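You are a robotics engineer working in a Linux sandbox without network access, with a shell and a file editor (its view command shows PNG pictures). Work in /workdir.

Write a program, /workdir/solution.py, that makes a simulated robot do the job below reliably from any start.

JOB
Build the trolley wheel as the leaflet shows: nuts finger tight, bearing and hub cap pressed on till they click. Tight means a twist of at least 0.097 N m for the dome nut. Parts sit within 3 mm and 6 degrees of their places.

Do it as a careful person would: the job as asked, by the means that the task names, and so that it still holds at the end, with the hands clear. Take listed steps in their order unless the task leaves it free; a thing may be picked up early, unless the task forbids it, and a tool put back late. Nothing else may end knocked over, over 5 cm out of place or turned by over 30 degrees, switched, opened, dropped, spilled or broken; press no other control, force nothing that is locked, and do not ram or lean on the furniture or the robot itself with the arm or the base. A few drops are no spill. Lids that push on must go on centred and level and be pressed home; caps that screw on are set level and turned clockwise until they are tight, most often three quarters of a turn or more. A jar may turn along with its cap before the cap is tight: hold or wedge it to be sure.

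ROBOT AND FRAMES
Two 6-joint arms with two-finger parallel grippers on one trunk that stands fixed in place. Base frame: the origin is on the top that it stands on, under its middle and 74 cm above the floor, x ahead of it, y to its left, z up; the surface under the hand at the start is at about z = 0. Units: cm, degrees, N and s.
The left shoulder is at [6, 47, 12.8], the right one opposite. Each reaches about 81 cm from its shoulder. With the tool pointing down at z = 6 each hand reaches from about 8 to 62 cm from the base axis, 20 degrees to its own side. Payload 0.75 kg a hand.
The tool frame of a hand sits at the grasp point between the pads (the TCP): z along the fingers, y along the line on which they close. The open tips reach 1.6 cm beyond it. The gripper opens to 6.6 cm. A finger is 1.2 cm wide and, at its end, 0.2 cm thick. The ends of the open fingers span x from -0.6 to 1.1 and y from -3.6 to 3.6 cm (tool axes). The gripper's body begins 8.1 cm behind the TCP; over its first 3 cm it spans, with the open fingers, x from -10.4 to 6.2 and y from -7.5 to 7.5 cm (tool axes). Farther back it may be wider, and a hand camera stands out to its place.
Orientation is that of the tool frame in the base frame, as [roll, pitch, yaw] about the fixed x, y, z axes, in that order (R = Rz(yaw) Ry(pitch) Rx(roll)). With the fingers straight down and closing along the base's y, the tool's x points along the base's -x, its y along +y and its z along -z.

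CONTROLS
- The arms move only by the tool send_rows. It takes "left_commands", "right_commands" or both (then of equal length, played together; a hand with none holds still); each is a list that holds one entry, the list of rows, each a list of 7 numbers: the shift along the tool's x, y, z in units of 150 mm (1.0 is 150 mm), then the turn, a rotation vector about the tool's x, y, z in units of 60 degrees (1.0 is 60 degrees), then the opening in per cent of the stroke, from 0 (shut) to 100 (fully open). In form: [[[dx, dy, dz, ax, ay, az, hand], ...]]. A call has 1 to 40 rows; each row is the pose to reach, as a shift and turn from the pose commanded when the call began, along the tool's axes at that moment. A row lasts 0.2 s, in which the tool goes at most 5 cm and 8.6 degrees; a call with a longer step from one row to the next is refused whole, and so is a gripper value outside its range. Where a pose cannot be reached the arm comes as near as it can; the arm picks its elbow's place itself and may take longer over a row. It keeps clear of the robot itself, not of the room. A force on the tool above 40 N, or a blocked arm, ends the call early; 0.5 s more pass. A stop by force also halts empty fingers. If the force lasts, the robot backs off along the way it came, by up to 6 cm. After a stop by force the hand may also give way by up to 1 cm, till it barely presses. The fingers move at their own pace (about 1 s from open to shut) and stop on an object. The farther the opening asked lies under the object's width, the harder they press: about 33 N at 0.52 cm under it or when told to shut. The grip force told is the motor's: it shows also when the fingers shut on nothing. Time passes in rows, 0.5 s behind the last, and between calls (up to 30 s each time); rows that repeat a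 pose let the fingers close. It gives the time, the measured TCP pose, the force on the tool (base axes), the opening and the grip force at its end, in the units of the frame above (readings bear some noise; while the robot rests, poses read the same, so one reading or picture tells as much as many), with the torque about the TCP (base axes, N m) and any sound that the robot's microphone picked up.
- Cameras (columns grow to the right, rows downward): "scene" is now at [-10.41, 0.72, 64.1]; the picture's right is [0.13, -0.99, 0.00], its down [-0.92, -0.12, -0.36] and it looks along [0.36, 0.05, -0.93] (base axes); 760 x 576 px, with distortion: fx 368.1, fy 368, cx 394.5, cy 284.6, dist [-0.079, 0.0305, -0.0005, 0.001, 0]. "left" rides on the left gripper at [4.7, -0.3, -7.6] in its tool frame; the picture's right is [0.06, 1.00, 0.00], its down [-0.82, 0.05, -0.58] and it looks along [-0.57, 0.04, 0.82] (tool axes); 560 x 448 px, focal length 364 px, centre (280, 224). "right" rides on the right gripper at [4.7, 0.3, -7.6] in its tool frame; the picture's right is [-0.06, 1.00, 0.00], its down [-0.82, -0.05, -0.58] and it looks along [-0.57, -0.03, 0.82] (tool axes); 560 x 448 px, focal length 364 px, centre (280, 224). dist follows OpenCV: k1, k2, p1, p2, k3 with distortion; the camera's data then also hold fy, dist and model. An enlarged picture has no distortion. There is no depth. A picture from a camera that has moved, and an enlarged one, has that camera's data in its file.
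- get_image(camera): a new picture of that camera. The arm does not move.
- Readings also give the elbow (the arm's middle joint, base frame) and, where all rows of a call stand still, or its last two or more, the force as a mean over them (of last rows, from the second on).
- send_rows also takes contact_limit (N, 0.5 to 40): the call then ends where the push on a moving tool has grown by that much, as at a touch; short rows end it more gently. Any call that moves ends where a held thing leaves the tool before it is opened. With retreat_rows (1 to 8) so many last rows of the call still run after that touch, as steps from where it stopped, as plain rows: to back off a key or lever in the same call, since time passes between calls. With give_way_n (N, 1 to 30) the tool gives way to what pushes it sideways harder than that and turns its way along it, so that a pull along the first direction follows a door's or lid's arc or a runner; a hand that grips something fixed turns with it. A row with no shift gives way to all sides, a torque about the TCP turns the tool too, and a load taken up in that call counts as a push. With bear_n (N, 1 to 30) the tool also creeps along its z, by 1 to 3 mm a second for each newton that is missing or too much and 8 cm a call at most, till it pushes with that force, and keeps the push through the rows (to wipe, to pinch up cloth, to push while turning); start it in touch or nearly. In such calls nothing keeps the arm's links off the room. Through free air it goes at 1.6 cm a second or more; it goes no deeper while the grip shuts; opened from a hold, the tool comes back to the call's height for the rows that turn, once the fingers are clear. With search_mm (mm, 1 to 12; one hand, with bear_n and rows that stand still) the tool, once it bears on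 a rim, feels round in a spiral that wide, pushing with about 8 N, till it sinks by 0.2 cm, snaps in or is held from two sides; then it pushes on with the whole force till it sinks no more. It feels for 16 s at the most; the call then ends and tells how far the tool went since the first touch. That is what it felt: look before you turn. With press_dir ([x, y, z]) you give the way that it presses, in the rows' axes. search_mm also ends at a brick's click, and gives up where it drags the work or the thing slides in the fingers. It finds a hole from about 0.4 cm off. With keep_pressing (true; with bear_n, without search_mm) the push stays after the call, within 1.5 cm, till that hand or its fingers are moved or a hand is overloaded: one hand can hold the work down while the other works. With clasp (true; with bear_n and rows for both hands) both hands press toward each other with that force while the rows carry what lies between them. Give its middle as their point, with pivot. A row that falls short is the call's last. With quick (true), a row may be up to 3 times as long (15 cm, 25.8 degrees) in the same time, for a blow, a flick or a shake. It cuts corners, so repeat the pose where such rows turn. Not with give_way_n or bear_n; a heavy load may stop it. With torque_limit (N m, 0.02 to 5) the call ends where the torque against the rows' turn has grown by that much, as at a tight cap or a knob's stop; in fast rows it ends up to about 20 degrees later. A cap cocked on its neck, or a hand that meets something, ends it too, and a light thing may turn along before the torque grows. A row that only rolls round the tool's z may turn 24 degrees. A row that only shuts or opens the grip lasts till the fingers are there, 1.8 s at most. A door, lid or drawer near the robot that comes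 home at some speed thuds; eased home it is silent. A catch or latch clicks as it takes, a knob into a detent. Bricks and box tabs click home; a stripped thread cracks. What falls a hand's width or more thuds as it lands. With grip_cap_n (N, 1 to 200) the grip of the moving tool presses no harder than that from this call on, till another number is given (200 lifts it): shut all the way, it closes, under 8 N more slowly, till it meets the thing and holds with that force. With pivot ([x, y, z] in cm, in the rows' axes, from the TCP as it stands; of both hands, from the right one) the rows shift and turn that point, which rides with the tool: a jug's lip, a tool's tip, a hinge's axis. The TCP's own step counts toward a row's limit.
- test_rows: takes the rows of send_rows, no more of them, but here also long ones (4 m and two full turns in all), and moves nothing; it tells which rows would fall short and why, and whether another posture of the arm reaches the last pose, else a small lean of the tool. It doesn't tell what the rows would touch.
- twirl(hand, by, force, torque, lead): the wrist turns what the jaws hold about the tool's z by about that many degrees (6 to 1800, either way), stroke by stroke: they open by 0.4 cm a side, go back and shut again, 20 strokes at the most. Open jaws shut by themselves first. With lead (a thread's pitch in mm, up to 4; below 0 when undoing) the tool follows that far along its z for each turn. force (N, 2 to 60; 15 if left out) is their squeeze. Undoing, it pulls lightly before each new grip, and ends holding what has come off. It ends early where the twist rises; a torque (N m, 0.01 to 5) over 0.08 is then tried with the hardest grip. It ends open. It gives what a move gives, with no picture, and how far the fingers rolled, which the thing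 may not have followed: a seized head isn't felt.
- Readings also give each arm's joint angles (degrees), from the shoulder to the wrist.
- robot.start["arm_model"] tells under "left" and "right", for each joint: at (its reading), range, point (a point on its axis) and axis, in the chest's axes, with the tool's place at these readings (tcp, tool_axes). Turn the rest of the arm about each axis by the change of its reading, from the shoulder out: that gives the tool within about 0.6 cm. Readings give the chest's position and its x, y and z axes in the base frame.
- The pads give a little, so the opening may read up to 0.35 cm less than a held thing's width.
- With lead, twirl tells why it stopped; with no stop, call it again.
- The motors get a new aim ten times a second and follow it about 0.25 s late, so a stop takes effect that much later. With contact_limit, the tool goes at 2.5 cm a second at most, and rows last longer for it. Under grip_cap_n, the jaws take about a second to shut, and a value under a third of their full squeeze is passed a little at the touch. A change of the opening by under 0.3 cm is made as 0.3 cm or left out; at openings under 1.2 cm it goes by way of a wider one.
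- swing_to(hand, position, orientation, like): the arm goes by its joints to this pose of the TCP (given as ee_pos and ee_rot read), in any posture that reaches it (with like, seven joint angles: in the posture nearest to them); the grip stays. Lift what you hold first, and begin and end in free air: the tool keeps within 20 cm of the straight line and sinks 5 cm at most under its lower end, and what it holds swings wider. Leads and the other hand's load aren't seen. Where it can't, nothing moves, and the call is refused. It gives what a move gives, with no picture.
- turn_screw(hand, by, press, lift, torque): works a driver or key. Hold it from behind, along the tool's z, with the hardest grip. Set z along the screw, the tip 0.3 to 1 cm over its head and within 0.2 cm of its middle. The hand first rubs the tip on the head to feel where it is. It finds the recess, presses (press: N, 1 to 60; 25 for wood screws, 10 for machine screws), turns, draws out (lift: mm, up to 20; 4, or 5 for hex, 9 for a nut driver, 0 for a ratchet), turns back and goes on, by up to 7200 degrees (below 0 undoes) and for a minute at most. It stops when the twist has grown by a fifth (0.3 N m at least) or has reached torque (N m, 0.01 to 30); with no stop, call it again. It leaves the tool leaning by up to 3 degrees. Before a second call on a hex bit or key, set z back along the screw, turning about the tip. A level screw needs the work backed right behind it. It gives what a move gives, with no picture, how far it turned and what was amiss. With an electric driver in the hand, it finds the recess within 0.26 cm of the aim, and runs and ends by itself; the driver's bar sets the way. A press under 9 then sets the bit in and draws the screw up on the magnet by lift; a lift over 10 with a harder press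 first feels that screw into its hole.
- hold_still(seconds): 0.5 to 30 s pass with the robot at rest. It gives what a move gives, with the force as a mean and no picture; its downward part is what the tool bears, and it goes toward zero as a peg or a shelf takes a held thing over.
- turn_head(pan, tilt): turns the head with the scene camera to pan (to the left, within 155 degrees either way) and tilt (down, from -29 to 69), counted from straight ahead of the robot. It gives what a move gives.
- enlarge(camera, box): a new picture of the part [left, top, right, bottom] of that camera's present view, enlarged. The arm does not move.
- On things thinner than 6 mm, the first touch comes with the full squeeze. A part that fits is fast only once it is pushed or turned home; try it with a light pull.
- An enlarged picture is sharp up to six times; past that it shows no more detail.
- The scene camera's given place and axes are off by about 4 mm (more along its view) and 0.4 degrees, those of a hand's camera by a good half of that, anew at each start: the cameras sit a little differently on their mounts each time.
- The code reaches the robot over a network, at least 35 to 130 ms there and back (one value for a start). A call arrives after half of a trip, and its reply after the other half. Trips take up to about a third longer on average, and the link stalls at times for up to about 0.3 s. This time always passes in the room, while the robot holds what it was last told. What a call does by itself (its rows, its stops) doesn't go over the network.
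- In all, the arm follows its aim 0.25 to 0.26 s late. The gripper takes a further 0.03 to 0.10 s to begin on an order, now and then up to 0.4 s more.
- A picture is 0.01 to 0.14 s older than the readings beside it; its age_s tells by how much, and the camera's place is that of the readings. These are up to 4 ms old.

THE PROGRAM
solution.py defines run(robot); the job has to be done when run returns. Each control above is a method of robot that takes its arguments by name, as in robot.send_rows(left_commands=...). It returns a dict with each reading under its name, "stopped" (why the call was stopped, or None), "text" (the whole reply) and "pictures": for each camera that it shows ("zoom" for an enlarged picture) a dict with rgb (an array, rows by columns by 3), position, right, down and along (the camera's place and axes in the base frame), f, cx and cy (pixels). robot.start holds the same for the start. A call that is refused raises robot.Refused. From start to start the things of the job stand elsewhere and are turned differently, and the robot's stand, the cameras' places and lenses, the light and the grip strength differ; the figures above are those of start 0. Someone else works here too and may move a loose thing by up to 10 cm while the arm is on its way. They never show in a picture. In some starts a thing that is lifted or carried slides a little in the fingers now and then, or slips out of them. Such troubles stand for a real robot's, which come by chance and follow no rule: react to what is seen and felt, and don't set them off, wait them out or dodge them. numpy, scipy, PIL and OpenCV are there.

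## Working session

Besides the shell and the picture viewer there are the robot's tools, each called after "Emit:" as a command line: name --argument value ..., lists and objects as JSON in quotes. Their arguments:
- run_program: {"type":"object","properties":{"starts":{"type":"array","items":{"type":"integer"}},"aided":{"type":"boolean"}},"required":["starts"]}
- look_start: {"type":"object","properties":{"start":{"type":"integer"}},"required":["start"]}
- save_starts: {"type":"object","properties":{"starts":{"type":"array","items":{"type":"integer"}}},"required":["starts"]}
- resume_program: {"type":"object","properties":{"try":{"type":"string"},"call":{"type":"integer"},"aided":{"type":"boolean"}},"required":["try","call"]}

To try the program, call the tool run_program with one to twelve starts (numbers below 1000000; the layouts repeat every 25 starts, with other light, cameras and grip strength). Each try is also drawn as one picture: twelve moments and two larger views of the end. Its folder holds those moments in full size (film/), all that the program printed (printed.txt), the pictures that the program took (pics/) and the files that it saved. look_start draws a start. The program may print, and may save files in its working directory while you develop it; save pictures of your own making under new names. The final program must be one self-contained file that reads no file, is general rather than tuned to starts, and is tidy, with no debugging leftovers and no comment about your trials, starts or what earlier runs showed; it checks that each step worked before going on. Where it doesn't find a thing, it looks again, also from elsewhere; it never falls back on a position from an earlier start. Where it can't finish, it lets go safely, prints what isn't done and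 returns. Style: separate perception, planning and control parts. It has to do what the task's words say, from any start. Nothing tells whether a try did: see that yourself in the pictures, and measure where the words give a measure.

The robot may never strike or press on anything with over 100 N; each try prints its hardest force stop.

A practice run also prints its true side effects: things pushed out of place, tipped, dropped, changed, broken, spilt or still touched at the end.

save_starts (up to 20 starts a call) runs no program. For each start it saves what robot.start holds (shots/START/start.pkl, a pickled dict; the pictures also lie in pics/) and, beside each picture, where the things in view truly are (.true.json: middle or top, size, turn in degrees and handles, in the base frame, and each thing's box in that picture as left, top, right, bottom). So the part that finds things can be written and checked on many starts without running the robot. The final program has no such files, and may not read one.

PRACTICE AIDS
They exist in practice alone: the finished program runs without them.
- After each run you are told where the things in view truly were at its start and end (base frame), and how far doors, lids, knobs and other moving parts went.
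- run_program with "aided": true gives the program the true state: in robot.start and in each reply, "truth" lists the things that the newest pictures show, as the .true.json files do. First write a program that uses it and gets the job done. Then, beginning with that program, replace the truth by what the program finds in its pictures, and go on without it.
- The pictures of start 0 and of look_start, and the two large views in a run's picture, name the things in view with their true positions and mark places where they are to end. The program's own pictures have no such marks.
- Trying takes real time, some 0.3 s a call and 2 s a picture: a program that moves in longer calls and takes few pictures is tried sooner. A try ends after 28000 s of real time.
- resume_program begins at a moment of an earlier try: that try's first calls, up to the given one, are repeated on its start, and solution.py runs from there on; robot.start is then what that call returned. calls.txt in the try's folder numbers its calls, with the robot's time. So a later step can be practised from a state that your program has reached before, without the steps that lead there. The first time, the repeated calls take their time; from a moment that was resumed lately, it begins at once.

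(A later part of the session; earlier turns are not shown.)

```bash
cd /workdir && cat src/k_build.py
```

```text
# ======================================================================================
# Planning: the steps of the leaflet
# ======================================================================================
PITCH = 0.125                                  # of the studs' thread
THREAD_START = 5.87                            # where a nut's underside rests before it is turned
RUN_PRESS, TIGHT_PRESS = 6.0, 12.0             # keep the hand on the nut, and the wheel from turning along
TIGHT_STEP = 12.0
TIGHT_LAG = 0.75                               # degrees that the wrist gives under 0.15 N m
NUT_OPENING = 2.0
FINGERTIPS = np.array([PAD, 0, TIP])
HUB_FACINGS = [(0, facing) for facing in range(45, 360, 90)]
PRESS_OPENINGS = {TUBE: 0.9, BEARING: 1.5, CAP: 2.2}
ATTEMPTS = 6


def sits_right(part, aside, above):
    """Whether a pose, taken from a part's seat, is centred, low and level."""
    return part is not None and np.linalg.norm(part[:2, 3]) < aside and part[2, 3] < above and tilt_of(part) < 3


class Builder(Bench):
    def build(self):
        """Takes the leaflet's steps in order, as far as they succeed."""
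        steps = [("finding the parts", self.prepare), ("the studded half", self.make_room), ("the tyre", self.fit_tyre),
                 ("the outer half", self.fit_outer_half), ("the dome nuts", self.fit_nut),
                 ("the spacer tube", self.fit_tube), ("the bearing", lambda: self.fit_pressed(BEARING)),
                 ("the hub cap", lambda: self.fit_pressed(CAP))]
        try:
            while steps:
                note("=====", steps[0][0])
                self.attempt(steps[0][1])
                if steps[0][1] != self.fit_nut or sum(self.nuts.values()) == len(STUD_PLACES):
                    steps.pop(0)
            print("The wheel is built.")
        except Failure as failure:
            print("Stopped: %s. Not done: %s." % (failure, ", ".join(name for name, _ in steps)))
        try:
            self.attempt(self.clear_hands)
        except Failure as failure:
            print("The hands could not be parked: %s." % failure)
            if self.load:
                self.load.arm.let_go()

    def attempt(self, step):
        """Runs a step; after a failure it clears the hands and starts the step afresh."""
        self.shunned, failure = [], None
        for _ in range(ATTEMPTS):
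            self.tried = []
            try:
                if failure:
                    self.clear_hands()
                if isinstance(failure, WheelLost):
                    self.find_wheel()
                return step()
            except (Failure, self.robot.Refused) as error:
                note("FAILURE", error)
                failure = error
                self.shunned += self.tried[-1:]
        raise Failure(failure)

    def prepare(self):
        self.find_wheel()
        for arm in sorted(self.arms, key=lambda arm: arm.reach(self.wheel[:3, 3])):
            self.calibrate(arm)
        self.survey()

    def make_room(self):
        """Shifts the studded half a little if the tyre would meet the mast or a loose part, or be out of reach."""
        here, posts = self.wheel[:3, 3] * [1, 1, 0], self.obstacles(self.wheel[:3, 3])

        def cost(shift):
            cramped = 11.0 - clearance((here + shift)[None], posts)
            too_far = max(arm.reach(here + shift) for arm in self.arms) - 59.0
            return np.linalg.norm(shift) + 5 * max(0.0, cramped) + 5 * max(0.0, too_far)

        shifts = [distance * direction(angle) for distance in (0, 1.5, 2.5, 3.5) for angle in range(0, 360, 15)]
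        shift = min(shifts, key=cost)
        if np.linalg.norm(shift) > 0:
            arm = self.arm_for(here)
            self.look_over_wheel(arm)
            self.grab(arm, STUDDED, self.wheel)
            self.wheel = pose(shift) @ self.wheel
            self.set_down(self.wheel, 0.0)

    # ---- the large parts, guided by the other hand's camera ----
    def watch(self, eye):
        """Places a hand so that it sees the wheel from the side, clear of the other hand."""
        target = apply(self.wheel, 4 * UP)
        facing = eye.bearing(target)
        views = [((38 - distance) / 4 + (pitch + 20) / 20, eye.viewpoint(target, facing, distance, pitch, angle))
                 for distance in (38, 34, 30) for pitch, angle in ((-20, 27), (-5, 40))]
        eye.travel(self.choose(eye, views, FULL_OPENING, 20)[0], 20, opening=FULL_OPENING)

    def carry_watched(self, hover, offset, tolerance):
        """Brings the load to `hover` above the table, centred on the wheel and turned by `offset` and some
        quarter turns against it. Gives the tool's pose for that."""
        load = self.load
        arm, kind, eye = load.arm, load.kind, self.other(load.arm)
        self.watch(eye)
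        self.sight_wheel(eye)
        goal = self.wheel[:3, 3] + hover * UP
        yaws = yaw_of(self.wheel) + offset + np.arange(0, 360, 90)
        options = [(0, standing(goal + 2 * UP, yaw) @ inverse(load.held)) for yaw in yaws]
        tool, = self.choose(arm, options, 0, carry_height(kind), leaving=goal)
        arm.travel(tool, carry_height(kind))
        expected, spread = load.pose, 3.0
        for _ in range(5):
            fit = locate(eye.look_at(apply(expected, 2.5 * UP), kind.radius + spread), kind, expected, spread, 8.0)
            if fit is None or not arm.holds(kind.width):
                raise Failure("the %s does not show in the hand" % kind.name)
            expected, spread = standing(goal, nearest_yaw(yaw_of(self.wheel), yaw_of(fit.pose), kind.symmetry)), 1.0
            miss = difference(expected, fit.pose)
            tool = pose(load.pose[:3, 3] + miss[:3], turn(miss[3:]) @ load.pose[:3, :3]) @ inverse(load.held)
            note("watched", miss[:3], np.degrees(miss[3:]))
            if np.linalg.norm(miss[:2]) < tolerance and abs(miss[2]) < 0.4 and np.linalg.norm(miss[3:]) < tolerance / 4:
                break
            arm.settle(tool, tolerance, 1.0, 3)
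        return tool

    def seating_of(self, kind, eye):
        """A large part's pose in the wheel's frame, as seen by the hand that has measured the wheel from there."""
        fit = locate(eye.look_at(apply(self.wheel, 2.5 * UP), kind.radius + 1.0), kind, self.wheel, 1.0, 8.0)
        note("seated", kind.name, fit and (inverse(self.wheel) @ fit.pose)[:3, 2:].T, [(t["centre"], t["tilt"]) for t in self.robot.truth or [] if "rim" in t["name"] or "tyre" in t["name"]])
        return None if fit is None else inverse(self.wheel) @ fit.pose

    def press_down(self, spot):
        """Bears down with the shut fingertips on a `spot` in the wheel's frame."""
        arm = self.arm_for(apply(self.wheel, spot))
        self.look_over_wheel(arm)
        point = apply(self.wheel, spot)
        facings = arm.bearing(point) + np.arange(-90, 91, 30)
        options = [(0, pointing_down(point, facing) @ pose(-FINGERTIPS)) for facing in facings]
        tool, = self.choose(arm, options, 0, 12, 1.5, self.wheel[:3, 3])
        arm.travel(raised(tool, 1.5), 12, opening=0)
        arm.move(tool, 0.4, free=False)
        for force in (8, 12, 16, 16, 16):
            arm.bear(tool, force)
        arm.bear(tool)
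        arm.lift(5.0, free=False)
        self.park(arm)

    def lay_tyre(self):
        load = self.fetch(TYRE)
        arm = load.arm
        seat = raised(self.carry_watched(6.0, 45 - heading(inverse(load.held)[:3, 3]), 0.15), -5.55)
        arm.move(seat, 0.4, free=False)
        note("tyre down", difference(arm.tool, seat))
        if arm.tool[2, 3] - seat[2, 3] > 1.5:
            raise Failure("the tyre does not go down over the studded half")
        self.stage, self.loose[TYRE] = TYRED, 0
        self.release(7.0)

    def fit_tyre(self):
        if self.loose[TYRE]:
            self.lay_tyre()
        for _ in range(3):
            eye = self.witness
            self.park(self.other(eye))
            self.watch(eye)
            self.sight_wheel(eye)
            tyre = self.seating_of(TYRE, eye)
            if sits_right(tyre, 0.6, 0.6):
                return
            if tyre is None or np.linalg.norm(tyre[:2, 3]) > 1.5:
                break
            self.press_down(apply(tyre, TYRE_WALL * direction(heading(-tyre[:3, 2])) + TYRE.height * UP))
        self.stage, self.loose[TYRE], self.spots[TYRE] = STUDDED, 1, [self.wheel[:3, 3].copy()]
        raise Failure("the tyre does not sit right")

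    def fit_outer_half(self):
        arm = self.fetch(OUTER).arm
        seat = raised(self.carry_watched(STUD_TOP + 0.5, 0, 0.06), RIM_FACE - STUD_TOP - 0.5)
        for height in (2.6, 1.0, 0.0):
            arm.move(raised(seat, height), 0.25, free=False)
            note("outer down", height, difference(arm.tool, raised(seat, height)), arm.reply[arm.side + "_force"])
            if arm.tool[2, 3] - seat[2, 3] > height + 0.25:
                arm.seek(6, 0.3)
                note("searched", difference(arm.tool, seat))
                break
        if arm.tool[2, 3] - seat[2, 3] > 0.6:
            raise Failure("the outer half does not go down over the studs")
        self.load = None
        arm.grip(OUTER.width + 1.0)
        arm.back_off(4)
        self.park(arm)
        if not sits_right(self.seating_of(JOINED, self.other(arm)), 1.2, 0.45):
            self.spots[OUTER] = [apply(self.wheel, (RIM_FACE + 0.5) * UP)]
            raise Failure("the outer half does not sit right")
        self.stage, self.loose[OUTER], self.witness = JOINED, 0, arm

    # ---- the small parts, guided by the carrying hand's camera ----
    def check_load(self):
        """Measures how a small part sits in the fingers. One that has slid far has to be gripped anew."""
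        load = self.load
        if load is None:
            return
        arm, expected = load.arm, load.arm.tool @ load.gripped
        fit = locate_held(arm.look_at(apply(expected, load.kind.height / 2 * UP), 2.6), load.kind, expected)
        if fit is None or not arm.holds(load.kind.width):
            raise Failure("the %s does not show in the fingers" % load.kind.name)
        load.held = inverse(arm.tool) @ fit.pose
        slide, allowed = difference(load.held, load.gripped), 0.25 if load.kind is NUT else 0.45
        if np.linalg.norm(slide[:3]) > allowed or np.linalg.norm(slide[3:]) > np.radians(4):
            raise Failure("the %s has slid in the fingers" % load.kind.name)

    def measure_wheel_closely(self, arm):
        """Refines the wheel's pose from what shows of it beside the fingers."""
        picture = self.wheel_picture(arm, apply(self.wheel, FLANGE_TOP * UP), 7)
        fit = refine(picture, JOINED, self.wheel)
        if fit is None:
            raise WheelLost("the wheel does not show beside the fingers")
        self.wheel = upright(fit.pose, STUD_TOP)

    def hover(self, arm, spot, facings, tolerance, point=None, opening=0):
        """Brings the load's underside, or else a `point` of the tool, to a `spot` in the wheel's frame. `facings`
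        are (cost, facing), also in the wheel's frame. Gives the tool's pose."""

        def tool_for(facing):
            return self.wheel @ pointing_down(spot, facing) @ pose(-(self.load.held[:3, 3] if point is None else point))

        options = [(cost, tool_for(facing), facing) for cost, facing in facings]
        height = options[0][1][2, 3] - spot[2] + CARRY
        _, facing = self.choose(arm, options, max(opening, 2.0), height, 0, self.wheel[:3, 3])
        view = arm.viewpoint(apply(self.wheel, FLANGE_TOP * UP), yaw_of(self.wheel) + facing, 20, angle=18)
        arm.travel(raised(view, max(0.0, height - view[2, 3])), height, opening=opening)
        self.check_load()
        self.sight_wheel(arm)
        if self.moved:
            raise Failure("the wheel has been moved")
        arm.travel(raised(tool_for(facing), 1.5), 0)
        for allowed in tolerance + 0.015 * np.arange(7):
            arm.settle(tool_for(facing), 0.7 * allowed, 1.2, 3)
            self.measure_wheel_closely(arm)
            self.check_load()
            miss = difference(tool_for(facing), arm.tool)
            note("hover miss", miss[:3], np.degrees(miss[3:]), self.load and true_miss(self.robot, self.load.kind, spot))
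            if np.linalg.norm(miss[:2]) < allowed:
                return tool_for(facing)
        raise Failure("the %s hand does not come to rest over the wheel" % arm.side)

    def bring_over(self, kind, spot, facings, tolerance=0.07):
        """Fetches a small part and holds it at a `spot` in the wheel's frame. Gives the arm and the tool's pose."""
        arm = self.fetch(kind).arm
        return arm, self.hover(arm, spot, facings, tolerance)

    def find_on_wheel(self, kind, seat, most):
        """The pose, from its `seat` in the wheel's frame, of a small part that stands up to `most` over it.
        None if it shows there from no side."""
        arm, middle = self.witness, seat + (TOPS[kind][1] + most / 2) * UP
        self.park(self.other(arm))
        for twist in (0, 60, -60):
            self.view(arm, apply(self.wheel, middle), 17, twist, 12, 30)
            self.sight_wheel(arm)
            part = locate_over_seat(arm.look_at(apply(self.wheel, middle), 2.5), kind, self.wheel @ pose(seat), most)
            if part is not None:
                return inverse(self.wheel @ pose(seat)) @ part
        return None

    def nut_height(self, stud):
        """How far the nut on a stud stands over the flange; None if there is none."""
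        nut = self.find_on_wheel(NUT, STUD_PLACES[stud] + FLANGE_TOP * UP, 0.8)
        return None if nut is None else nut[2, 3]

    def count_nuts(self):
        """Finds which studs carry a nut, if the wheel has been moved, and so maybe turned, before all are tight."""
        if self.moved and self.nuts and sum(self.nuts.values()) < len(STUD_PLACES):
            studs = [stud for stud in range(len(STUD_PLACES)) if self.nut_height(stud) is not None]
            if len(studs) > len(self.nuts):
                raise Failure("the nuts on the wheel cannot be made out")
            self.nuts = dict.fromkeys(studs, all(self.nuts.values()))
            self.loose[NUT] = len(STUD_PLACES) - len(studs)
        self.moved = False

    def roll_window(self, arm):
        """The range of the hand's roll, in degrees, over which it can turn where it is."""
        ends = []
        for way in (-1, 1):
            for end in way * np.arange(152, -150, -30):
                path = [arm.tool @ pose(rotation=turn_z(angle)) for angle in np.linspace(0, end - arm.rolled, 30)]
                if crowding(path[-1], 0, MAST_POSTS) < 1.5 and arm.can_follow(path, arm.opening):
                    break
            ends.append(float(end))
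        if ends[1] - ends[0] < 120:
            raise Failure("the hand has no room to turn the nut")
        return ends

    def regrip(self, arm, anchor, low, height):
        """Opens, turns back by as many flats as there is room for, and shuts on a nut that stands `height` over
        the flange. Gives the wrist's lag when it turns freely."""
        arm.bear(anchor)
        arm.grip(NUT_OPENING)
        lag = arm.roll(anchor, -60 * ((arm.rolled - low + 2) // 60), 20)
        for _ in range(3):
            miss = arm.tool[2, 3] - TIP - (self.wheel[2, 3] + FLANGE_TOP + height + 0.35)
            note("regrip", miss, difference(arm.tool, anchor)[:2], lag)
            if abs(miss) < 0.17:
                break
            arm.settle(raised(arm.over(anchor), -miss), 0.06, 0.8, 2)
        arm.grip(0)
        if not arm.holds(NUT.width):
            raise Failure("the nut is not between the fingers")
        return lag

    def run_down(self, arm, anchor, window, height):
        """Turns a nut down by `height`, stroke by stroke."""
        while height > 0.005:
            if window[1] - arm.rolled < 30:
                self.regrip(arm, anchor, window[0], height)
            stroke = min(window[1] - arm.rolled, 360 * height / PITCH)
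            arm.roll(anchor, stroke, 20, RUN_PRESS)
            height -= PITCH * stroke / 360
            note("stroke", round(stroke), height, arm.tool[2, 3] - TIP - self.wheel[2, 3] - FLANGE_TOP, arm.width, true_nut(self.robot, anchor))

    def tighten(self, arm, anchor, window, most):
        """Turns a nut on in short steps, by `most` degrees at most, till it resists: till its corners start to
        prise the fingers apart, which takes about 0.2 N m, or the wrist keeps lagging."""
        for step in range(int(most / TIGHT_STEP)):
            tips = arm.tool[2, 3] - TIP - self.wheel[2, 3] - FLANGE_TOP
            if step == 0 or window[1] - arm.rolled < TIGHT_STEP or tips < 0.03:
                free_lag = max(0.35, self.regrip(arm, anchor, window[0], 0.0))
                narrowest, strained = arm.width, 0
            lag = arm.roll(anchor, TIGHT_STEP, 6, TIGHT_PRESS)
            narrowest, strained = min(narrowest, arm.width), strained + 1 if lag > free_lag + TIGHT_LAG else 0
            note("step", lag, tips, arm.width, arm.reply[arm.side + "_grip_force"], true_nut(self.robot, anchor))
            if arm.width > narrowest + 0.015 or strained == 3:
                return
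        raise Failure("the nut does not get tight")

    def start_nut(self, stud, facings):
        """Sets a nut on a stud. Gives the arm, the tool's pose on the stud's axis and the nut's way to go."""
        arm, tool = self.bring_over(NUT, STUD_PLACES[stud] + (THREAD_START + 0.45) * UP, facings)
        tool = raised(tool, -0.55)
        arm.move(tool, 0.15, free=False)
        note("nut down", difference(arm.tool, tool), arm.rolled, true_nut(self.robot, tool))
        tool = tool @ pose(self.load.held[:3, 3] * [1, 1, 0])
        self.load, self.nuts[stud] = None, False
        self.loose[NUT] -= 1
        return arm, tool, THREAD_START - FLANGE_TOP

    def resume_nut(self, stud, facings):
        """Takes hold of a nut that is on a stud already. Gives the same as start_nut."""
        arm, height = self.witness, self.nut_height(stud)
        if height is None:
            del self.nuts[stud]
            self.loose[NUT] += 1
            raise Failure("the nut has come off its stud")
        spot = STUD_PLACES[stud] + (FLANGE_TOP + max(height, 0) + NUT.tips + 1.8) * UP
        tool = raised(self.hover(arm, spot, facings, 0.1, TIP * UP, NUT_OPENING), -1.75)
        arm.move(tool, 0.3, free=False)
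        arm.grip(0)
        if not arm.holds(NUT.width):
            raise Failure("the nut is not between the fingers")
        return arm, tool, height - 0.15

    def fit_nut(self):
        """Tightens a nut that is not yet tight, or else puts on the next one, crosswise."""
        if not self.nuts:
            self.look_over_wheel(self.witness)
        self.count_nuts()
        stud = min((stud for stud in (0, 2, 1, 3) if not self.nuts.get(stud)), key=lambda stud: stud not in self.nuts)
        facings = [(abs(aside) / 90, 90 * stud + aside) for aside in range(-180, 180, 15)]
        resumed = stud in self.nuts
        arm, tool, height = (self.resume_nut if resumed else self.start_nut)(stud, facings)
        window = self.roll_window(arm)
        self.run_down(arm, tool, window, height)
        self.tighten(arm, tool, window, 900 if resumed else 300)
        arm.bear(tool)
        arm.grip(NUT_OPENING)
        arm.lift(3.0, free=False)
        height = self.nut_height(stud)
        note(true_nut(self.robot, tool))
        if height is None or height > 0.25:
            raise Failure("the nut is not down on the flange")
        self.nuts[stud] = True

    def press_home(self, kind, part):
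        """Presses a part on the hub down with both fingertips, ever harder till it clicks. Of a cocked one, a
        finger meets the high side first."""
        arm, top = self.witness, SEATS[kind] + part[2, 3] + kind.height
        spot = max(top + np.linalg.norm(part[:2, 2]), BOSS_TOP) + 0.4
        facings = [(abs(direction(facing) @ part[:3, 2]) * 20, facing) for _, facing in HUB_FACINGS]
        tool = self.hover(arm, spot * UP, facings, 0.12, FINGERTIPS, PRESS_OPENINGS[kind])
        arm.lift(top - spot - 0.1, 0.3, free=False)
        force, most = 6.0, 24.0 if kind is TUBE else 50.0
        while force < most and (kind is TUBE or not self.clicked()):
            before = arm.tool[2, 3]
            reply = arm.bear(tool, force)
            note("press", force, arm.tool[2, 3] - TIP - self.wheel[2, 3], reply[arm.side + "_force"], true_miss(self.robot, kind, UP * 0))
            force += 10 if reply["stopped"] else 1 if before - arm.tool[2, 3] > 0.15 else 4
        arm.bear(tool)
        arm.lift(3.0, free=False)

    def find_on_hub(self, kind):
        part = self.find_on_wheel(kind, SEATS[kind] * UP, 2.5 if kind is TUBE else 1.2)
        note(true_miss(self.robot, kind, UP * 0))
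        if part is None:
            self.loose[kind] = 1
            raise Failure("the %s is not on the hub" % kind.name)
        return part

    def insert_tube(self):
        arm, tool = self.bring_over(TUBE, (POCKET_FLOOR + 0.35) * UP, HUB_FACINGS)
        for depth in (1.0, POCKET_FLOOR + 0.35 + TUBE.tips - BOSS_TOP - 0.25):
            arm.move(raised(tool, -depth), 0.2, free=False)
            note("tube down", difference(arm.tool, raised(tool, -depth)), true_miss(self.robot, TUBE, UP * 0))
            if arm.tool[2, 3] - tool[2, 3] + depth > 0.35:
                arm.seek(5, 0.3)
                break
        if arm.tool[2, 3] - tool[2, 3] > -1.0:
            raise Failure("the spacer tube does not go into the hub")
        self.load, self.loose[TUBE] = None, 0
        arm.grip(TUBE.width + 0.9)
        arm.back_off(3)

    def fit_tube(self):
        self.count_nuts()
        if self.loose[TUBE]:
            self.insert_tube()
        tube = self.find_on_hub(TUBE)
        if tube[2, 3] > 0.3:
            self.press_home(TUBE, tube)
            if self.find_on_hub(TUBE)[2, 3] > 0.4:
                raise Failure("the spacer tube is not down in the hub")

    def set_on_hub(self, kind):
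        """Sets the bearing or the cap on the hub and starts it in with a light push."""
        arm, tool = self.bring_over(kind, (BOSS_TOP + 0.3) * UP, HUB_FACINGS, 0.12 if kind is CAP else 0.07)
        for each in self.arms:
            each.clicked = False
        arm.move(raised(tool, -0.6), 0.15, free=False)
        note("set on", difference(arm.tool, tool), true_miss(self.robot, kind, UP * 0))
        for force in (4, 8):
            arm.bear(tool, force)
            note("started", difference(arm.tool, tool), true_miss(self.robot, kind, UP * 0))
        arm.bear(tool)
        self.loose[kind] = 0
        self.release(3.0)

    def take_bearing_off(self, part):
        """Lifts a cocked bearing off the hub, by the ends of the line that it has tipped about."""
        arm, facings = self.witness, [(0, heading(part[:3, 2]) + way) for way in (0, 180)]
        tool = raised(self.hover(arm, (BOSS_TOP + 1.3) * UP, facings, 0.1, FINGERTIPS, BEARING.width + 0.45), -1.35)
        arm.move(tool, 0.3, free=False)
        arm.bear(tool)
        arm.grip(0)
        note("taken off", difference(arm.tool, tool), arm.width, true_miss(self.robot, BEARING, UP * 0))
        if not arm.holds(BEARING.width):
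            raise Failure("the fingers missed the bearing")
        self.load = Load(arm, BEARING, inverse(arm.tool) @ self.wheel @ raised(part, SEATS[BEARING]))
        self.loose[BEARING] = 1
        arm.lift(3.0, 0.5, free=False)

    def clicked(self):
        return any(arm.clicked for arm in self.arms)

    def fit_pressed(self, kind):
        self.count_nuts()
        set_on_now = self.loose[kind]
        if set_on_now:
            self.set_on_hub(kind)
        part = self.find_on_hub(kind)
        if kind is BEARING and set_on_now and tilt_of(part) > 8:
            self.take_bearing_off(part)
            raise Failure("the bearing lay cocked on the hub")
        for _ in range(2):
            if part[2, 3] > 0.2 or not self.clicked():
                self.press_home(kind, part)
                part = self.find_on_hub(kind)
        if part[2, 3] > 0.2 or tilt_of(part) > 4:
            raise Failure("the %s is not down on its seat" % kind.name)
        if not self.clicked():
            print("The %s is down on its seat, but no click was heard." % kind.name)


def run(robot):
    Builder(robot).build()
```

```bash
cd /workdir && cat src/c_parts.py src/e_hand.py; cat dev/build.py; cat dev/x13.py dev/x14.py; cat dev/sub.py dev/n.sh
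```

```text
# ======================================================================================
# Perception: the parts' shapes. Each part's frame is at the middle of its underside.
# ======================================================================================
RIM_FACE = 2.6
FLANGE_TOP, POCKET_FLOOR, STUD_TOP, BOSS_TOP = 5.2, 5.8, 6.0, 6.6
STUD_PLACES = [3.9 * direction(90 * k) for k in range(4)]
HOLE_PLACES = [3.3 * direction(90 * k + 45) for k in range(4)]


def seen_past(points, eye, radius, height):
    """Which points show through a round opening at `height`."""
    crossing = along_rays(points, eye, height)
    return (np.hypot(crossing[:, 0], crossing[:, 1]) < radius) | (points[:, 2] > height)


def studded_edges(eye):
    edges = [circle(place + 2.5 * UP, 0.86, "R", 1) for place in HOLE_PLACES]
    edges.append(circle(2.5 * UP, 0.75, "R", 1))
    edges += [circle(place + STUD_TOP * UP, 0.29, "grey", 0, 12, 0.3) for place in STUD_PLACES]
    edges.append(outline(eye, [(5.8, 0.1), (5.8, 0.75), (4.75, 2.35), (4.5, 2.6)], "red", -1, weight=0.5))
    return edges


def tyred_edges(eye):
    """The studded half as it shows inside the tyre."""
    edges = [edge.only(seen_past(edge.points, eye, TYRE_BORE - 0.1, TYRE_BEAD)) for edge in studded_edges(eye)[:-1]]
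    drum = circle(2.35 * UP, 4.75, "red", -1, 64, 0.5)
    bead = circle(TYRE_BEAD * UP, TYRE_BORE, "red", -1, 64, 0.1)
    return edges + [drum.only(seen_past(drum.points, eye, TYRE_BORE - 0.1, TYRE_BEAD) & (drum.outward @ eye < 0)),
                    bead.only(bead.outward @ eye > TYRE_BORE + 0.1 * eye[2])]


def outer_edges(eye):
    edges = [circle(place + RIM_FACE * UP, 0.85, "R", 1) for place in HOLE_PLACES]
    edges += [circle(place + RIM_FACE * UP, 0.435, "R", 1, 20) for place in STUD_PLACES]
    edges.append(outline(eye, [(5.8, 1.8), (5.8, 2.42), (5.58, 2.6)], "red", -1))
    return edges


def joined_edges(eye):
    """The outer half as it shows on the wheel, in the wheel's frame."""
    edges = [circle(place + FLANGE_TOP * UP, 0.85, "R", 1) for place in HOLE_PLACES]
    for place in STUD_PLACES:
        tip = circle(place + STUD_TOP * UP, 0.29, "red", 1, 16)
        edges.append(tip.only(tip.outward @ (eye - place) < 1.5))
    return edges + [circle(BOSS_TOP * UP, 1.3, "red", 1, 32, 0.5),
                    outline(eye, [(5.8, 4.4), (5.8, 5.02), (5.58, FLANGE_TOP)], "red", -1)]


TYRE_BORE, TYRE_BEAD = 4.87, 4.15
TYRE_TREAD = [(8.8, 0.33), (9.45, 0.8), (9.8, 1.3), (9.97, 2.0), (9.97, 3.0), (9.8, 3.7), (9.45, 4.2), (8.8, 4.67),
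              (7.8, 4.98)]


def tyre_edges(eye):
    far, near = (circle(TYRE_BEAD * UP, TYRE_BORE, *looks, 72) for looks in (("log", 1), ("colour", -1)))
    bottom = circle(0.85 * UP, TYRE_BORE, "colour", -1, 72)
    wall_seen = far.outward @ eye < TYRE_BORE
    return [far.only(wall_seen), near.only(~wall_seen),
            bottom.only(seen_past(bottom.points, eye, TYRE_BORE, TYRE_BEAD)), outline(eye, TYRE_TREAD, "blue", 1, 144)]


NUT_FLATS, NUT_HEX, NUT_HEIGHT = 1.3, 0.9, 1.75
DOME_CENTRE, DOME_RADIUS = 1.15 * UP, 0.59


def dome_outline(eye, centre, axis):
    ray = unit(eye - centre)
    across = unit(np.cross(axis, ray))
    out = spokes(40)[:20] @ np.array([across, np.cross(ray, across), ray])
    return Edge(centre + DOME_RADIUS * out, np.cross(ray, out), out, "log", 0, 0.5)


def nut_edges(eye):
    corners = [NUT_FLATS / np.sqrt(3) * direction(60 * k) for k in range(7)]
    faces = [direction(60 * k + 30) for k in range(6)]
    shown = [face @ eye > NUT_FLATS / 2 + 0.05 * eye[2] for face in faces]
    edges = [dome_outline(eye, DOME_CENTRE, UP)]
    for k, face in enumerate(faces):
        top = segment(corners[k] + NUT_HEX * UP, corners[k + 1] + NUT_HEX * UP, face, "grey", -1, 8)
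        ray = (eye - top.points) / np.linalg.norm(eye - top.points, axis=1, keepdims=True)
        beside_dome = np.linalg.norm(np.cross(DOME_CENTRE - top.points, ray), axis=1) > DOME_RADIUS + 0.02
        edges.append(top.only(beside_dome | shown[k]))
        if shown[k]:
            edges.append(segment(corners[k], corners[k + 1], face, "log", 0, 8))
        if shown[k] or shown[k - 1]:
            edges.append(segment(corners[k] + 0.1 * UP, corners[k] + 0.85 * UP, np.cross(UP, eye), "log", 0, 4, 0.5))
    return edges


def nut_top_edges(eye):
    """The corners and the dome of a nut whose flats are covered or mirror what is round them."""
    return [edge.only(edge.points[:, 2] >= NUT_HEX) for edge in nut_edges(eye)]


BEARING_WIDTH, BEARING_HEIGHT = 2.6, 0.8


def bearing_edges(eye):
    top = BEARING_HEIGHT * UP
    return [circle(top, 1.22, "R", -1, 40, 0.3), circle(top, 1.1, "R", 1, 40), circle(top, 0.75, "R", -1, 32),
            circle(top, 0.51, "R", 1, 24, 0.3)]


CAP_WIDTH, CAP_HEIGHT = 4.0, 1.4


def cap_edges(eye):
    hole = circle(CAP_HEIGHT * UP, 0.55, "R", 1, 32)
    return [outline(eye, [(2.01, 0.0), (2.01, 1.2), (1.82, 1.4)], "yellow", -1, 64), hole]


TUBE_WIDTH, TUBE_LENGTH = 1.4, 4.8


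def tube_top_edges(eye):
    return [circle(TUBE_LENGTH * UP, 0.51, "grey", 1, 32), circle(TUBE_LENGTH * UP, 0.634, "grey", -1, 32, 0.2)]


def tube_edges(eye):
    edges = tube_top_edges(eye)
    for side in (-1, 1):
        out = direction(heading(eye) + side * np.degrees(np.arccos(0.7 / max(np.hypot(eye[0], eye[1]), 0.8))))
        edges.append(segment(0.7 * out + 0.2 * UP, 0.7 * out + 4.4 * UP, out, "log", 0, 16, 0.5))
    foot = circle(0.05 * UP, 0.7, "log", 0, 32, 0.5)
    return edges + [foot.only(foot.outward @ eye > 0.7)]


def lying_nut_edges(eye):
    """A nut on one of its flats, with the dome towards x."""
    foot, neck, half = -0.9, 0.1, NUT_FLATS / np.sqrt(12)
    edges = [segment((x, -half, NUT_FLATS), (x, half, NUT_FLATS), AHEAD, "R", 0) for x in (foot, neck)]
    for side in (-1, 1):
        for y, z, looks in ((half, NUT_FLATS, ("R", 0, 10)), (2 * half, NUT_FLATS / 2, ("log", 0, 5, 0.3))):
            edges.append(segment((foot, side * y, z), (neck, side * y, z), [0, side, 0], *looks))
    return edges + [dome_outline(eye, np.array([DOME_CENTRE[2] - NUT_HEIGHT / 2, 0, NUT_FLATS / 2]), AHEAD)]


def lying_tube_edges(eye):
    """The tube with its axis along x."""
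    middle = 0.7 * UP
    across = unit(np.cross(AHEAD, eye - middle))
    out = spokes(24)[:12] @ np.array([across, np.cross(across, AHEAD), AHEAD])
    edges = []
    for side in (-1, 1):
        flank = middle + 0.7 * side * across
        edges.append(segment(flank - 2.2 * AHEAD, flank + 2.2 * AHEAD, side * across, "steel", -1, 16))
        edges.append(Edge(middle + side * TUBE_LENGTH / 2 * AHEAD + 0.66 * out, np.cross(AHEAD, out),
                          np.tile(side * AHEAD, (len(out), 1)), "steel", -1))
    return edges


class Mark:
    """How a part looks from above: a channel's level, from 0 to 1, within each of several radii round its
    axis, at some height over the table. None is any level. `least` is the correlation that it takes.
    The axis of a lying part has a `length`."""

    def __init__(self, channel, height, least, rings, length=0.0):
        self.channel, self.height, self.least, self.step = channel, height, least, (rings[0][0] + length / 2) / 22
        self.templates = []
        for yaw in range(0, 180 if length else 1, 12):
            along, across = np.tensordot(turn_z(yaw)[:2, :2], self.step * np.mgrid[-22:23, -22:23], 1)
            distance = np.hypot(np.maximum(np.abs(along) - length / 2, 0), across)
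            self.templates.append(np.full(distance.shape, np.nan, np.float32))
            for radius, level in rings:
                self.templates[-1][distance < radius] = level


RIM_RINGS = [(7.3, 0), (6.3, None), (5.3, 1), (4.3, None), (2.3, 1), (1.0, None)]
TYRE_RINGS = [(12.5, 1), (10.7, None), (9.3, 0), (5.2, None)]


class Kind:
    """A kind of part. `level` is the height of its underside before it is picked up, `posts` are the
    (radius, top) of cylinders that enclose it, and `grain` is the size of its finest edges.
    It is gripped where it is `width` wide, with the fingertips `tips` above its underside. A fit has to
    find the share `good` of its edges. A part that has fallen over is a kind of its own, `fallen` from another."""

    def __init__(self, name, edges, mark, posts, grain, symmetry=0, width=0.0, tips=0.0, level=0.0, good=0.5,
                 fallen=None):
        self.name, self.edges, self.mark, self.posts, self.grain = name, edges, mark, posts, grain
        self.symmetry, self.width, self.tips, self.level, self.good = symmetry, width, tips, level, good
        self.radius, self.height = np.max(posts, 0)
        self.large, self.lies, self.stood_up = self.radius > 5, fallen is not None, fallen or self

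    def posts_at(self, position, margin):
        return [(position[0], position[1], radius + margin, -5.0, self.level + top + 0.2) for radius, top in self.posts]


STUDDED = Kind("studded half", studded_edges, Mark("red", 2.6, 0.75, RIM_RINGS),
               [(5.8, 2.6), (4.3, 6.0)], 0.15, 90, width=4.9, tips=1.9)
TYRE = Kind("tyre", tyre_edges, Mark("blue", 4.0, 0.7, TYRE_RINGS + [(2.5, 1)]),
            [(10.0, 4.0), (9.0, 5.0)], 0.25, width=5.15, tips=2.3, good=0.35)
OUTER = Kind("outer half", outer_edges, STUDDED.mark, [(5.8, 2.6), (1.7, 4.0)], 0.15, 90, width=3.4, tips=2.9)
NUT = Kind("dome nut", nut_edges, Mark("R", 1.35, 0.6, [(1.6, 0), (0.9, None), (0.45, 1)]),
           [(0.75, NUT_HEIGHT)], 0.04, 60, width=NUT_FLATS, tips=0.27, good=0.3)
TUBE = Kind("spacer tube", tube_edges, Mark("R", 5.8, 0.6, [(1.0, 0.35), (0.7, 1), (0.52, 0)]),
            [(0.7, TUBE_LENGTH), (3.5, 0.0)], 0.04, width=TUBE_WIDTH, tips=3.6, level=1.0)
BEARING = Kind("bearing", bearing_edges, Mark("R", 0.8, 0.6, [(1.7, 0.2), (1.3, 1), (1.1, 0), (0.75, 1), (0.51, 0)]),
               [(1.3, BEARING_HEIGHT)], 0.04, width=BEARING_WIDTH, tips=0.35)
CAP = Kind("hub cap", cap_edges, Mark("yellow", 1.4, 0.72, [(3.2, 0), (2.3, None), (1.8, 1), (0.7, None), (0.45, 0)]),
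           [(2.0, CAP_HEIGHT)], 0.08, width=CAP_WIDTH, tips=0.45)
LYING_NUT = Kind("lying dome nut", lying_nut_edges, NUT.mark,
                 [(1.0, NUT_FLATS)], 0.05, 360, width=1.5, tips=0.2, good=0.45, fallen=NUT)
LYING_TUBE = Kind("lying spacer tube", lying_tube_edges,
                  Mark("steel", 1.1, 0.72, [(1.4, 0), (0.9, None), (0.5, 1)], length=3.8),
                  [(2.5, TUBE_WIDTH)], 0.08, 180, width=TUBE_WIDTH, tips=0.2, fallen=TUBE)
TYRED = Kind("wheel", tyred_edges, Mark("red", 3.5, 0.7, [(9.0, 0), (6.5, None), (2.6, 1)]),
             TYRE.posts + [(4.3, 6.0)], 0.15, 90)
JOINED = Kind("wheel", joined_edges, Mark("red", FLANGE_TOP, 0.7, RIM_RINGS[:4]), TYRE.posts + [(4.7, 8.0)], 0.15, 90)

# Bare steel mirrors the table, so these kinds have faint edges and plain marks.
FAINT = (NUT, LYING_NUT, LYING_TUBE)
# The kinds that a loose part may turn out to be, in the order in which to try them.
SHAPES = {NUT: (LYING_NUT, NUT), TUBE: (TUBE, LYING_TUBE)}
# Kinds that pass for another, unless they fit clearly better than it.
LOOKALIKES = {STUDDED: (OUTER, 0.0), LYING_NUT: (NUT, 0.08)}
# The height of the underside of each part on the hub.
SEATS = {TUBE: 0.9, BEARING: POCKET_FLOOR, CAP: 5.5}
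# What shows of a small part on the wheel, and the height of the point in it that keeps to the seat's axis.
TOPS = {NUT: (nut_top_edges, 1.0), TUBE: (tube_top_edges, TUBE_LENGTH), BEARING: (bearing_edges, 0.5),
        CAP: (cap_edges, 0.0)}


# ======================================================================================
# Perception: where a hand and its camera truly are
# ======================================================================================
def finger_edges(width, tips):
    """The fingers' silhouette in the tool's frame, as the hand's camera sees it."""
    edges = []
    for side in (-1, 1):
        mirror, shift, inward = np.array([1, side, 1]), np.array([0, width / 2, 0]), [0, -side, 0]
        lines = [((0.973, 0.292, 1.4), (1.376, 1.149, -0.6), [1, 0, 0], 14),
                 ((-0.139, 0.031, 1.3), (-1.707, 0.466, -3.0), inward, 28)]
        if tips:
            lines.append(((0.72, 0.011, 1.597), (-0.1, 0.002, 1.557), inward, 10))
        edges += [segment((start + shift) * mirror, (end + shift) * mirror, out, "log", 1, count)
                  for start, end, out, count in lines]
    return edges


def fit_fingers(picture, mount, width):
    """The tool's pose in the camera's frame, from a picture of the open fingers."""
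    leeway, fits = (0.25, 0.25, 0.3, 0.2, 0.2, 0.2), []
    for aside in (0, -0.3, 0.3):
        for along in (0, -0.5, 0.5, -1.0, 1.0):
            guess = pose([aside, 0, along]) @ inverse(mount)
            rough = fit_edges(picture, guess, lambda eye: finger_edges(width, False), leeway, 0.5)
            fits.append(fit_edges(picture, rough.place, lambda eye: finger_edges(width, True), leeway, 0.1))
    return max(fits, key=lambda fit: fit.count)


def hide_fingers(picture, mount, width):
    finger = [(1.0, -0.08, 1.7), (-0.3, -0.08, 1.7), (1.05, 0.35, 1.6), (2.25, 2.7, -4.1), (-2.7, 0.55, -5.5),
              (-2.7, 6.0, -5.5)]
    carriage = [(2.7, 0.2, -4.2), (2.7, 9.0, -4.2), (0.5, 0.2, -6.0), (0.5, 9.0, -6.0)]
    for side in (-1, 1):
        for body in (finger, carriage):
            picture.hide(apply(inverse(mount), (np.array(body) + [0, width / 2, 0]) * [1, side, 1]))


class Calibration:
    """A Kalman filter for what the readings of an arm leave out. It learns from parts that stand
    upright at a known height, and from one part being seen again at the same spot."""

    OFFSET, SAG, LEVEL, MOUNT, SPOT = slice(0, 6), slice(6, 12), 12, slice(13, 19), slice(19, 22)

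    def __init__(self, chain, mount):
        self.chain, self.given_mount = chain, mount
        self.state = np.zeros(22)
        self.spread = np.diag(np.r_[np.radians([0.8, 1.2, 1.2, 2, 2, 1.5]), np.radians([0, 1, 1, 0, 1, 0]), 0.15,
                                    0.04, 0.03, 0.05, np.radians([0.2] * 3), 0, 0, 0] ** 2)
        self.drift = np.diag(np.r_[np.radians([0.02, 0.03, 0.03, 0.05, 0.05, 0.03]), np.zeros(6), 0.015,
                                   np.zeros(9)] ** 2)

    def offsets(self, angles, state):
        tool, points, axes = self.chain.frames(angles)
        levers = (np.cross((tool[:3, 3] + points[4]) / 2 - points, -UP) * axes).sum(1) / 50
        return state[self.OFFSET] + state[self.SAG] * levers

    def tool(self, angles, state=None):
        state = self.state if state is None else state
        return raised(self.chain.forward(angles + self.offsets(angles, state)), state[self.LEVEL])

    def mount(self, state=None):
        return nudge((self.state if state is None else state)[self.MOUNT]) @ self.given_mount

    def angles_for(self, goal, near):
        """The readings at which the tool truly is at `goal`, or None."""
        angles = self.chain.solve(raised(goal, -self.state[self.LEVEL]), near)
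        return None if angles is None else angles - self.offsets(angles, self.state)

    def learn(self, angles, place, level, depth_error, flat, again):
        """Takes in a part seen at `place` (camera frame) whose underside is at height `level`.
        `flat` says that the fit also tells tilt and yaw; `again` that it was the last part seen."""

        def misses(state):
            part = self.tool(angles, state) @ self.mount(state) @ place
            x, y, yaw = state[self.SPOT]
            return np.r_[part[:3, 3] - [x, y, level], part[:2, 2], np.radians(wrap(yaw_of(part) - np.degrees(yaw), 90))]

        camera = self.tool(angles) @ self.mount()
        part = camera @ place
        if not again or np.linalg.norm(misses(self.state)[:2]) > 1.5:
            self.state[self.SPOT] = [part[0, 3], part[1, 3], np.radians(yaw_of(part))]
            self.spread[self.SPOT, :] = self.spread[:, self.SPOT] = 0
            self.spread[self.SPOT, self.SPOT] = np.diag([25.0, 25.0, 1.0])
        self.spread += self.drift
        ray = (part[:3, 3] - camera[:3, 3]) * depth_error
        noise = np.diag(np.r_[[0.025] * 3, np.radians([0.25] * 3) if flat else [1e3] * 3] ** 2)
        noise[:3, :3] += np.outer(ray, ray)
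        miss = misses(self.state)
        slope = np.stack([(misses(self.state + 1e-5 * axis) - miss) / 1e-5 for axis in np.eye(22)], 1)
        weight = np.linalg.inv(slope @ self.spread @ slope.T + noise)
        surprise = float(miss @ weight @ miss)
        note("learn", miss[:3], np.degrees(miss[3:]), round(surprise, 1))
        if surprise > 40:
            return again and self.learn(angles, place, level, depth_error, flat, False)
        gain = self.spread @ slope.T @ weight
        self.state -= gain @ miss
        self.spread -= gain @ slope @ self.spread
        return True


import glob,sys,re,pickle,zlib,base64
src=''.join(open(f).read() for f in sorted(glob.glob('/workdir/src/[a-y]_*.py')))
mode=sys.argv[1]
if mode=='final':
    src=''.join(l for l in src.splitlines(True) if not re.match(r'\s*(note|keep)\(',l)).rstrip()+'\n'
else:
    src+=open('/workdir/dev/z_dev.py').read()
    if len(sys.argv)>2:
        st,ck=pickle.load(open(glob.glob(f'/workdir/runs/{sys.argv[2]}*')[0]+'/ck.pkl','rb')); n=int(sys.argv[3])
        src+='CHECKPOINT=%r\n'%base64.b64encode(zlib.compress(pickle.dumps((st,ck[n],n))))
    if mode!='dev': src+=open('/workdir/dev/xa.py').read()+open(mode).read()
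    else: src+='experiment=run\n'
    src+='\ndef run(robot): devrun(robot,experiment)\n'
compile(src,'solution.py','exec'); open('/workdir/solution.py','w').write(src)
exec_x12=None
class Logger(Builder):
    def grab(self,arm,kind,part):
        note('GRAB',kind.name,part[:3,3],round(yaw_of(part)),[(t['centre'],t['tilt'],t['yaw']) for t in truth(self.robot,TRUE.get(kind.stood_up.name,'')) if flat_distance(t['centre'],part[:3,3])<3])
        return Builder.grab(self,arm,kind,part)
    def set_down(self,part,height):
        note('SETDOWN',self.load.kind.name,part[:3,3],round(yaw_of(part)),round(tilt_of(self.load.held)))
        return Builder.set_down(self,part,height)
def experiment(robot):
    b=resumed(robot); b.__class__=Logger
    b.attempt(lambda: b.fetch(NUT)); b.clear_hands()
def experiment(robot):
    b=Builder(robot)
    for s in (b.prepare,b.make_room,b.fit_tyre,b.fit_outer_half): note('=====',s.__name__); b.attempt(s)
    b.clear_hands(); print('outer on')
def sub(f,a,b,n=1):
    f='/workdir/src/'+f if '/' not in f else f
    s=open(f).read(); assert a in s,(f,a); open(f,'w').write(s.replace(a,b,n))
def subdef(f,name,new):
    """replace a whole def (top-level or method) by name"""
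    import re
    f='/workdir/src/'+f if '/' not in f else f
    s=open(f).read(); m=re.search(r'^( *)def '+name+r'\(',s,re.M); assert m,name
    ind=len(m.group(1)); lines=s[m.start():].split('\n'); k=1
    while k<len(lines) and (not lines[k].strip() or len(lines[k])-len(lines[k].lstrip())>ind): k+=1
    while not lines[k-1].strip(): k-=1
    rest='\n'.join(lines[k:])
    if not new: rest=rest.lstrip('\n')
    open(f,'w').write(s[:m.start()]+new.rstrip('\n')+('\n' if new else '')+rest)
#!/bin/bash
# usage: n.sh run [from-call] : compact notes
grep -v -E "^\[[0-9]+\] (moved|learn)" runs/$1*/notes.txt | sed -E "s/'size': \[[^]]*\], //g; s/, 'foot_top_z': \[[^]]*\]//g; s/'name': //g; s/'centre': //g; s/['{}]//g; s/ +/ /g" | awk -v a=${2:-0} -v b=${3:-99999} -F'[][]' '{if($2+0>0)n=$2+0} n>=a&&n<=b' | cut -c1-${W:-260}
```

```bash
cd /workdir && cat dev/z_dev.py dev/xa.py; ls runs | tail -30; ls shots | head -30; dev/n.sh 040_start14 150 220 | head -60
```

```text
import pickle,time,traceback,base64,zlib,copy
np.set_printoptions(precision=2,suppress=True,linewidth=200)
_LOG=[None,None,0]
def note(*a):
    if _LOG[0]: print(f'[{_LOG[2]}]',*[round(float(x),2) if isinstance(x,(float,np.floating)) else x for x in a],file=_LOG[0],flush=True)
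_KEEP=[]; _CK={}; _B=[None]
def keep(**k):
    if 'picture' in k:
        p=k.pop('picture'); k['pic']=dict(rgb=p.rgb.astype('u1'),focal=p.focal,centre=p.centre,camera=p.camera.copy(),dist=p.dist,hidden=np.packbits(p.hidden>0))
    k['call']=_LOG[2]
    with open('keep.pkl','ab') as f: pickle.dump([k],f)
def _kinds(): return {k:v for k,v in globals().items() if isinstance(v,Kind)}
def _enc(x,b):
    if isinstance(x,Kind): return ('K',[k for k,v in _kinds().items() if v is x][0])
    if isinstance(x,Arm): return ('A',x.side)
    if isinstance(x,Load): return ('L',_enc(vars(x),b))
    if isinstance(x,dict): return {_enc(k,b):_enc(v,b) for k,v in x.items()}
    if isinstance(x,list): return [_enc(v,b) for v in x]
    return copy.deepcopy(x)
def _dec(x,b):
    if isinstance(x,tuple) and len(x)==2 and isinstance(x[0],str) and x[0]=='K': return _kinds()[x[1]]
    if isinstance(x,tuple) and len(x)==2 and isinstance(x[0],str) and x[0]=='A': return b.arms[x[1]=='right']
    if isinstance(x,tuple) and len(x)==2 and isinstance(x[0],str) and x[0]=='L': return Load(**_dec(x[1],b))
    if isinstance(x,dict): return {_dec(k,b):_dec(v,b) for k,v in x.items()}
    if isinstance(x,list): return [_dec(v,b) for v in x]
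    return x
def _snap():
    b=_B[0]
    if b is None or not hasattr(b,'shunned'): return
    _CK[_LOG[2]]=dict(b=_enc({k:v for k,v in vars(b).items() if k not in('robot','arms')},b),
        arms=[(_enc({k:v for k,v in vars(a).items() if k not in('robot','chain','lens','calibration','reply')},b),_enc({k:v for k,v in vars(a.calibration).items() if k!='chain'},b)) for a in b.arms])
_read=Arm.read
def _read2(s,r): s.reply=r; return _read(s,r)
Arm.read=_read2
_init=Builder.__init__
def _init2(s,r): _B[0]=s; _init(s,r)
Builder.__init__=_init2
def resumed(robot):
    st,ck,call=pickle.loads(zlib.decompress(base64.b64decode(CHECKPOINT))); now=robot.start
    for p in st['pictures'].values(): p['rgb']=np.zeros(p['rgb'],'u1')
    robot.start=st; b=Builder(robot); vars(b).update(_dec(ck['b'],b)); _LOG[2]=call
    for a,(x,c) in zip(b.arms,ck['arms']): vars(a).update(_dec(x,b)); vars(a.calibration).update(c)
    r=robot.hold_still(seconds=.5)
    for a in b.arms: a.read(r)
    return b
class Spy:
    def __init__(s,r): s._r=r; s.start=r.start; s.Refused=r.Refused; s.truth=r.start.get('truth')
    def __getattr__(s,n):
        f=getattr(s._r,n)
        def g(**k):
            _snap()
            try: r=f(**k)
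            except s.Refused as e: note('REFUSED',n,e); raise
            _LOG[2]+=1
            if r.get('truth'): s.truth=r['truth']
            extra=[l for l in r['text'].split('\n') if not l.startswith(('clock','left_','right_','chest','head pan','left joints','right joints','taken','every row','stops so far')) and 'times; it has' not in l]
            if extra and n!='test_rows': note('TEXT',n,{a:b for a,b in k.items() if 'commands' not in a and a not in('position','like','orientation')},extra)
            return r
        return g
def truth(robot,name): return [t for t in (robot.truth or []) if t['name']==name]
TRUE={'dome nut':'dome nut','spacer tube':'spacer tube','bearing':'wheel bearing','hub cap':'hub cap'}
def true_miss(robot,kind,spot):
    w=truth(robot,'studded rim half') or truth(robot,'outer rim half'); p=truth(robot,TRUE[kind.name])
    if not w or not p: return None
    c=np.array(w[0]['centre'])*[1,1,0]; r=np.hypot(*spot[:2])
    goals=[c+r*direction(w[0]['yaw']+90*k) for k in range(4)]
    t=max(p,key=lambda t:t['centre'][2]); d=min((np.array(t['centre'])-g for g in goals),key=lambda d:np.hypot(*d[:2]))
    return 'true',d,t['tilt']
def true_nut(robot,anchor):
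    w=truth(robot,'studded rim half'); p=truth(robot,'dome nut')
    if not w or not p: return None
    t=min(p,key=lambda t:flat_distance(t['centre'],anchor[:3,3]))
    return 'nut',t['centre'],t['tilt'],'rel',round(wrap(t['yaw']-w[0]['yaw'])),'wheel',w[0]['centre'][:2],w[0]['yaw']
def devrun(robot,f):
    _LOG[0]=open('notes.txt','w'); t=time.time(); spy=Spy(robot)
    try: f(spy)
    except Exception: note(traceback.format_exc()); print(traceback.format_exc()[-200:])
    note('real',time.time()-t,'cpu',time.process_time(),'MB',__import__('resource').getrusage(0).ru_maxrss//1024); _snap()
    st=dict(spy.start); st.pop('truth',0); st['pictures']={k:dict(p,rgb=p['rgb'].shape) for k,p in st['pictures'].items()}
    pickle.dump((st,_CK),open('ck.pkl','wb'))
036_start206
036_start207
036_start208
036_start209
036_start210
036_start211
037_start204
037_start205
037_start207
037_start211
037_start230
037_start80
038_start200
038_start232
039_start12
039_start13
039_start14
039_start15
039_start16
039_start17
039_start18
039_start19
039_start20
039_start21
039_start22
039_start23
040_start14
040_start15
040_start21
040_start22
0
1
10
11
2
3
4
5
50
51
52
53
54
55
56
57
58
59
6
60
61
7
75
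76
77
78
79
8
80
81
[172] FAILURE the right hand has no room there
[180] chose 0.0 [15.78 -2.44 17.97] 0.34 0.0
[183] locate wheel 0.93 270 [16.23 1.04 -0. ] -8.98 0.02
[187] chose 1.76 [ 8.68 -34.91 10.02] 1.24 15.0
[189] locate lying dome nut 0.33 22 [ 8.48 -35.87 0.07] 6.29 0.0
[190] locate dome nut 0.62 52 [ 8.22 -35.99 0. ] 29.11 0.01
[215] FAILURE the right hand has no room there
```

Emit:
look_start --start 14

```text
clock: 0.0
left_ee_pos: [39.54, 46.96, 20.42]
left_ee_rot: [179.8, -0.6, -180.0]
left_force: [0.8, -0.2, 0.2]
left_wrist_torque: [-0.02, 0.02, 0.0]
left_width: 6.6
left_grip_force: 0.1
left_joint angles: [0.2, -4.0, 0.0, 99.2, -0.2, 85.4, 0.1]
left_elbow: [9.9, 47.0, 43.09]
right_ee_pos: [27.13, -31.8, 32.27]
right_ee_rot: [-179.8, -0.5, -179.9]
right_force: [0.6, 0.6, -0.6]
right_wrist_torque: [-0.02, 0.0, -0.03]
right_width: 6.6
right_grip_force: 0.1
right_joint angles: [35.6, -15.8, 0.0, 88.4, 0.2, 107.9, 35.5]
right_elbow: [4.01, -48.41, 43.3]
chest position: [-0.0, 0.0, 12.8]
chest axes: [[1.0, 0.0, 0.0], [0.0, 1.0, 0.0], [0.0, 0.0, 1.0]]
head pan, tilt: [-0.2, 68.8]
pictures: runs/041_start14/pics/000_scene.png, runs/041_start14/pics/000_right.png, runs/041_start14/pics/000_left.png
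```

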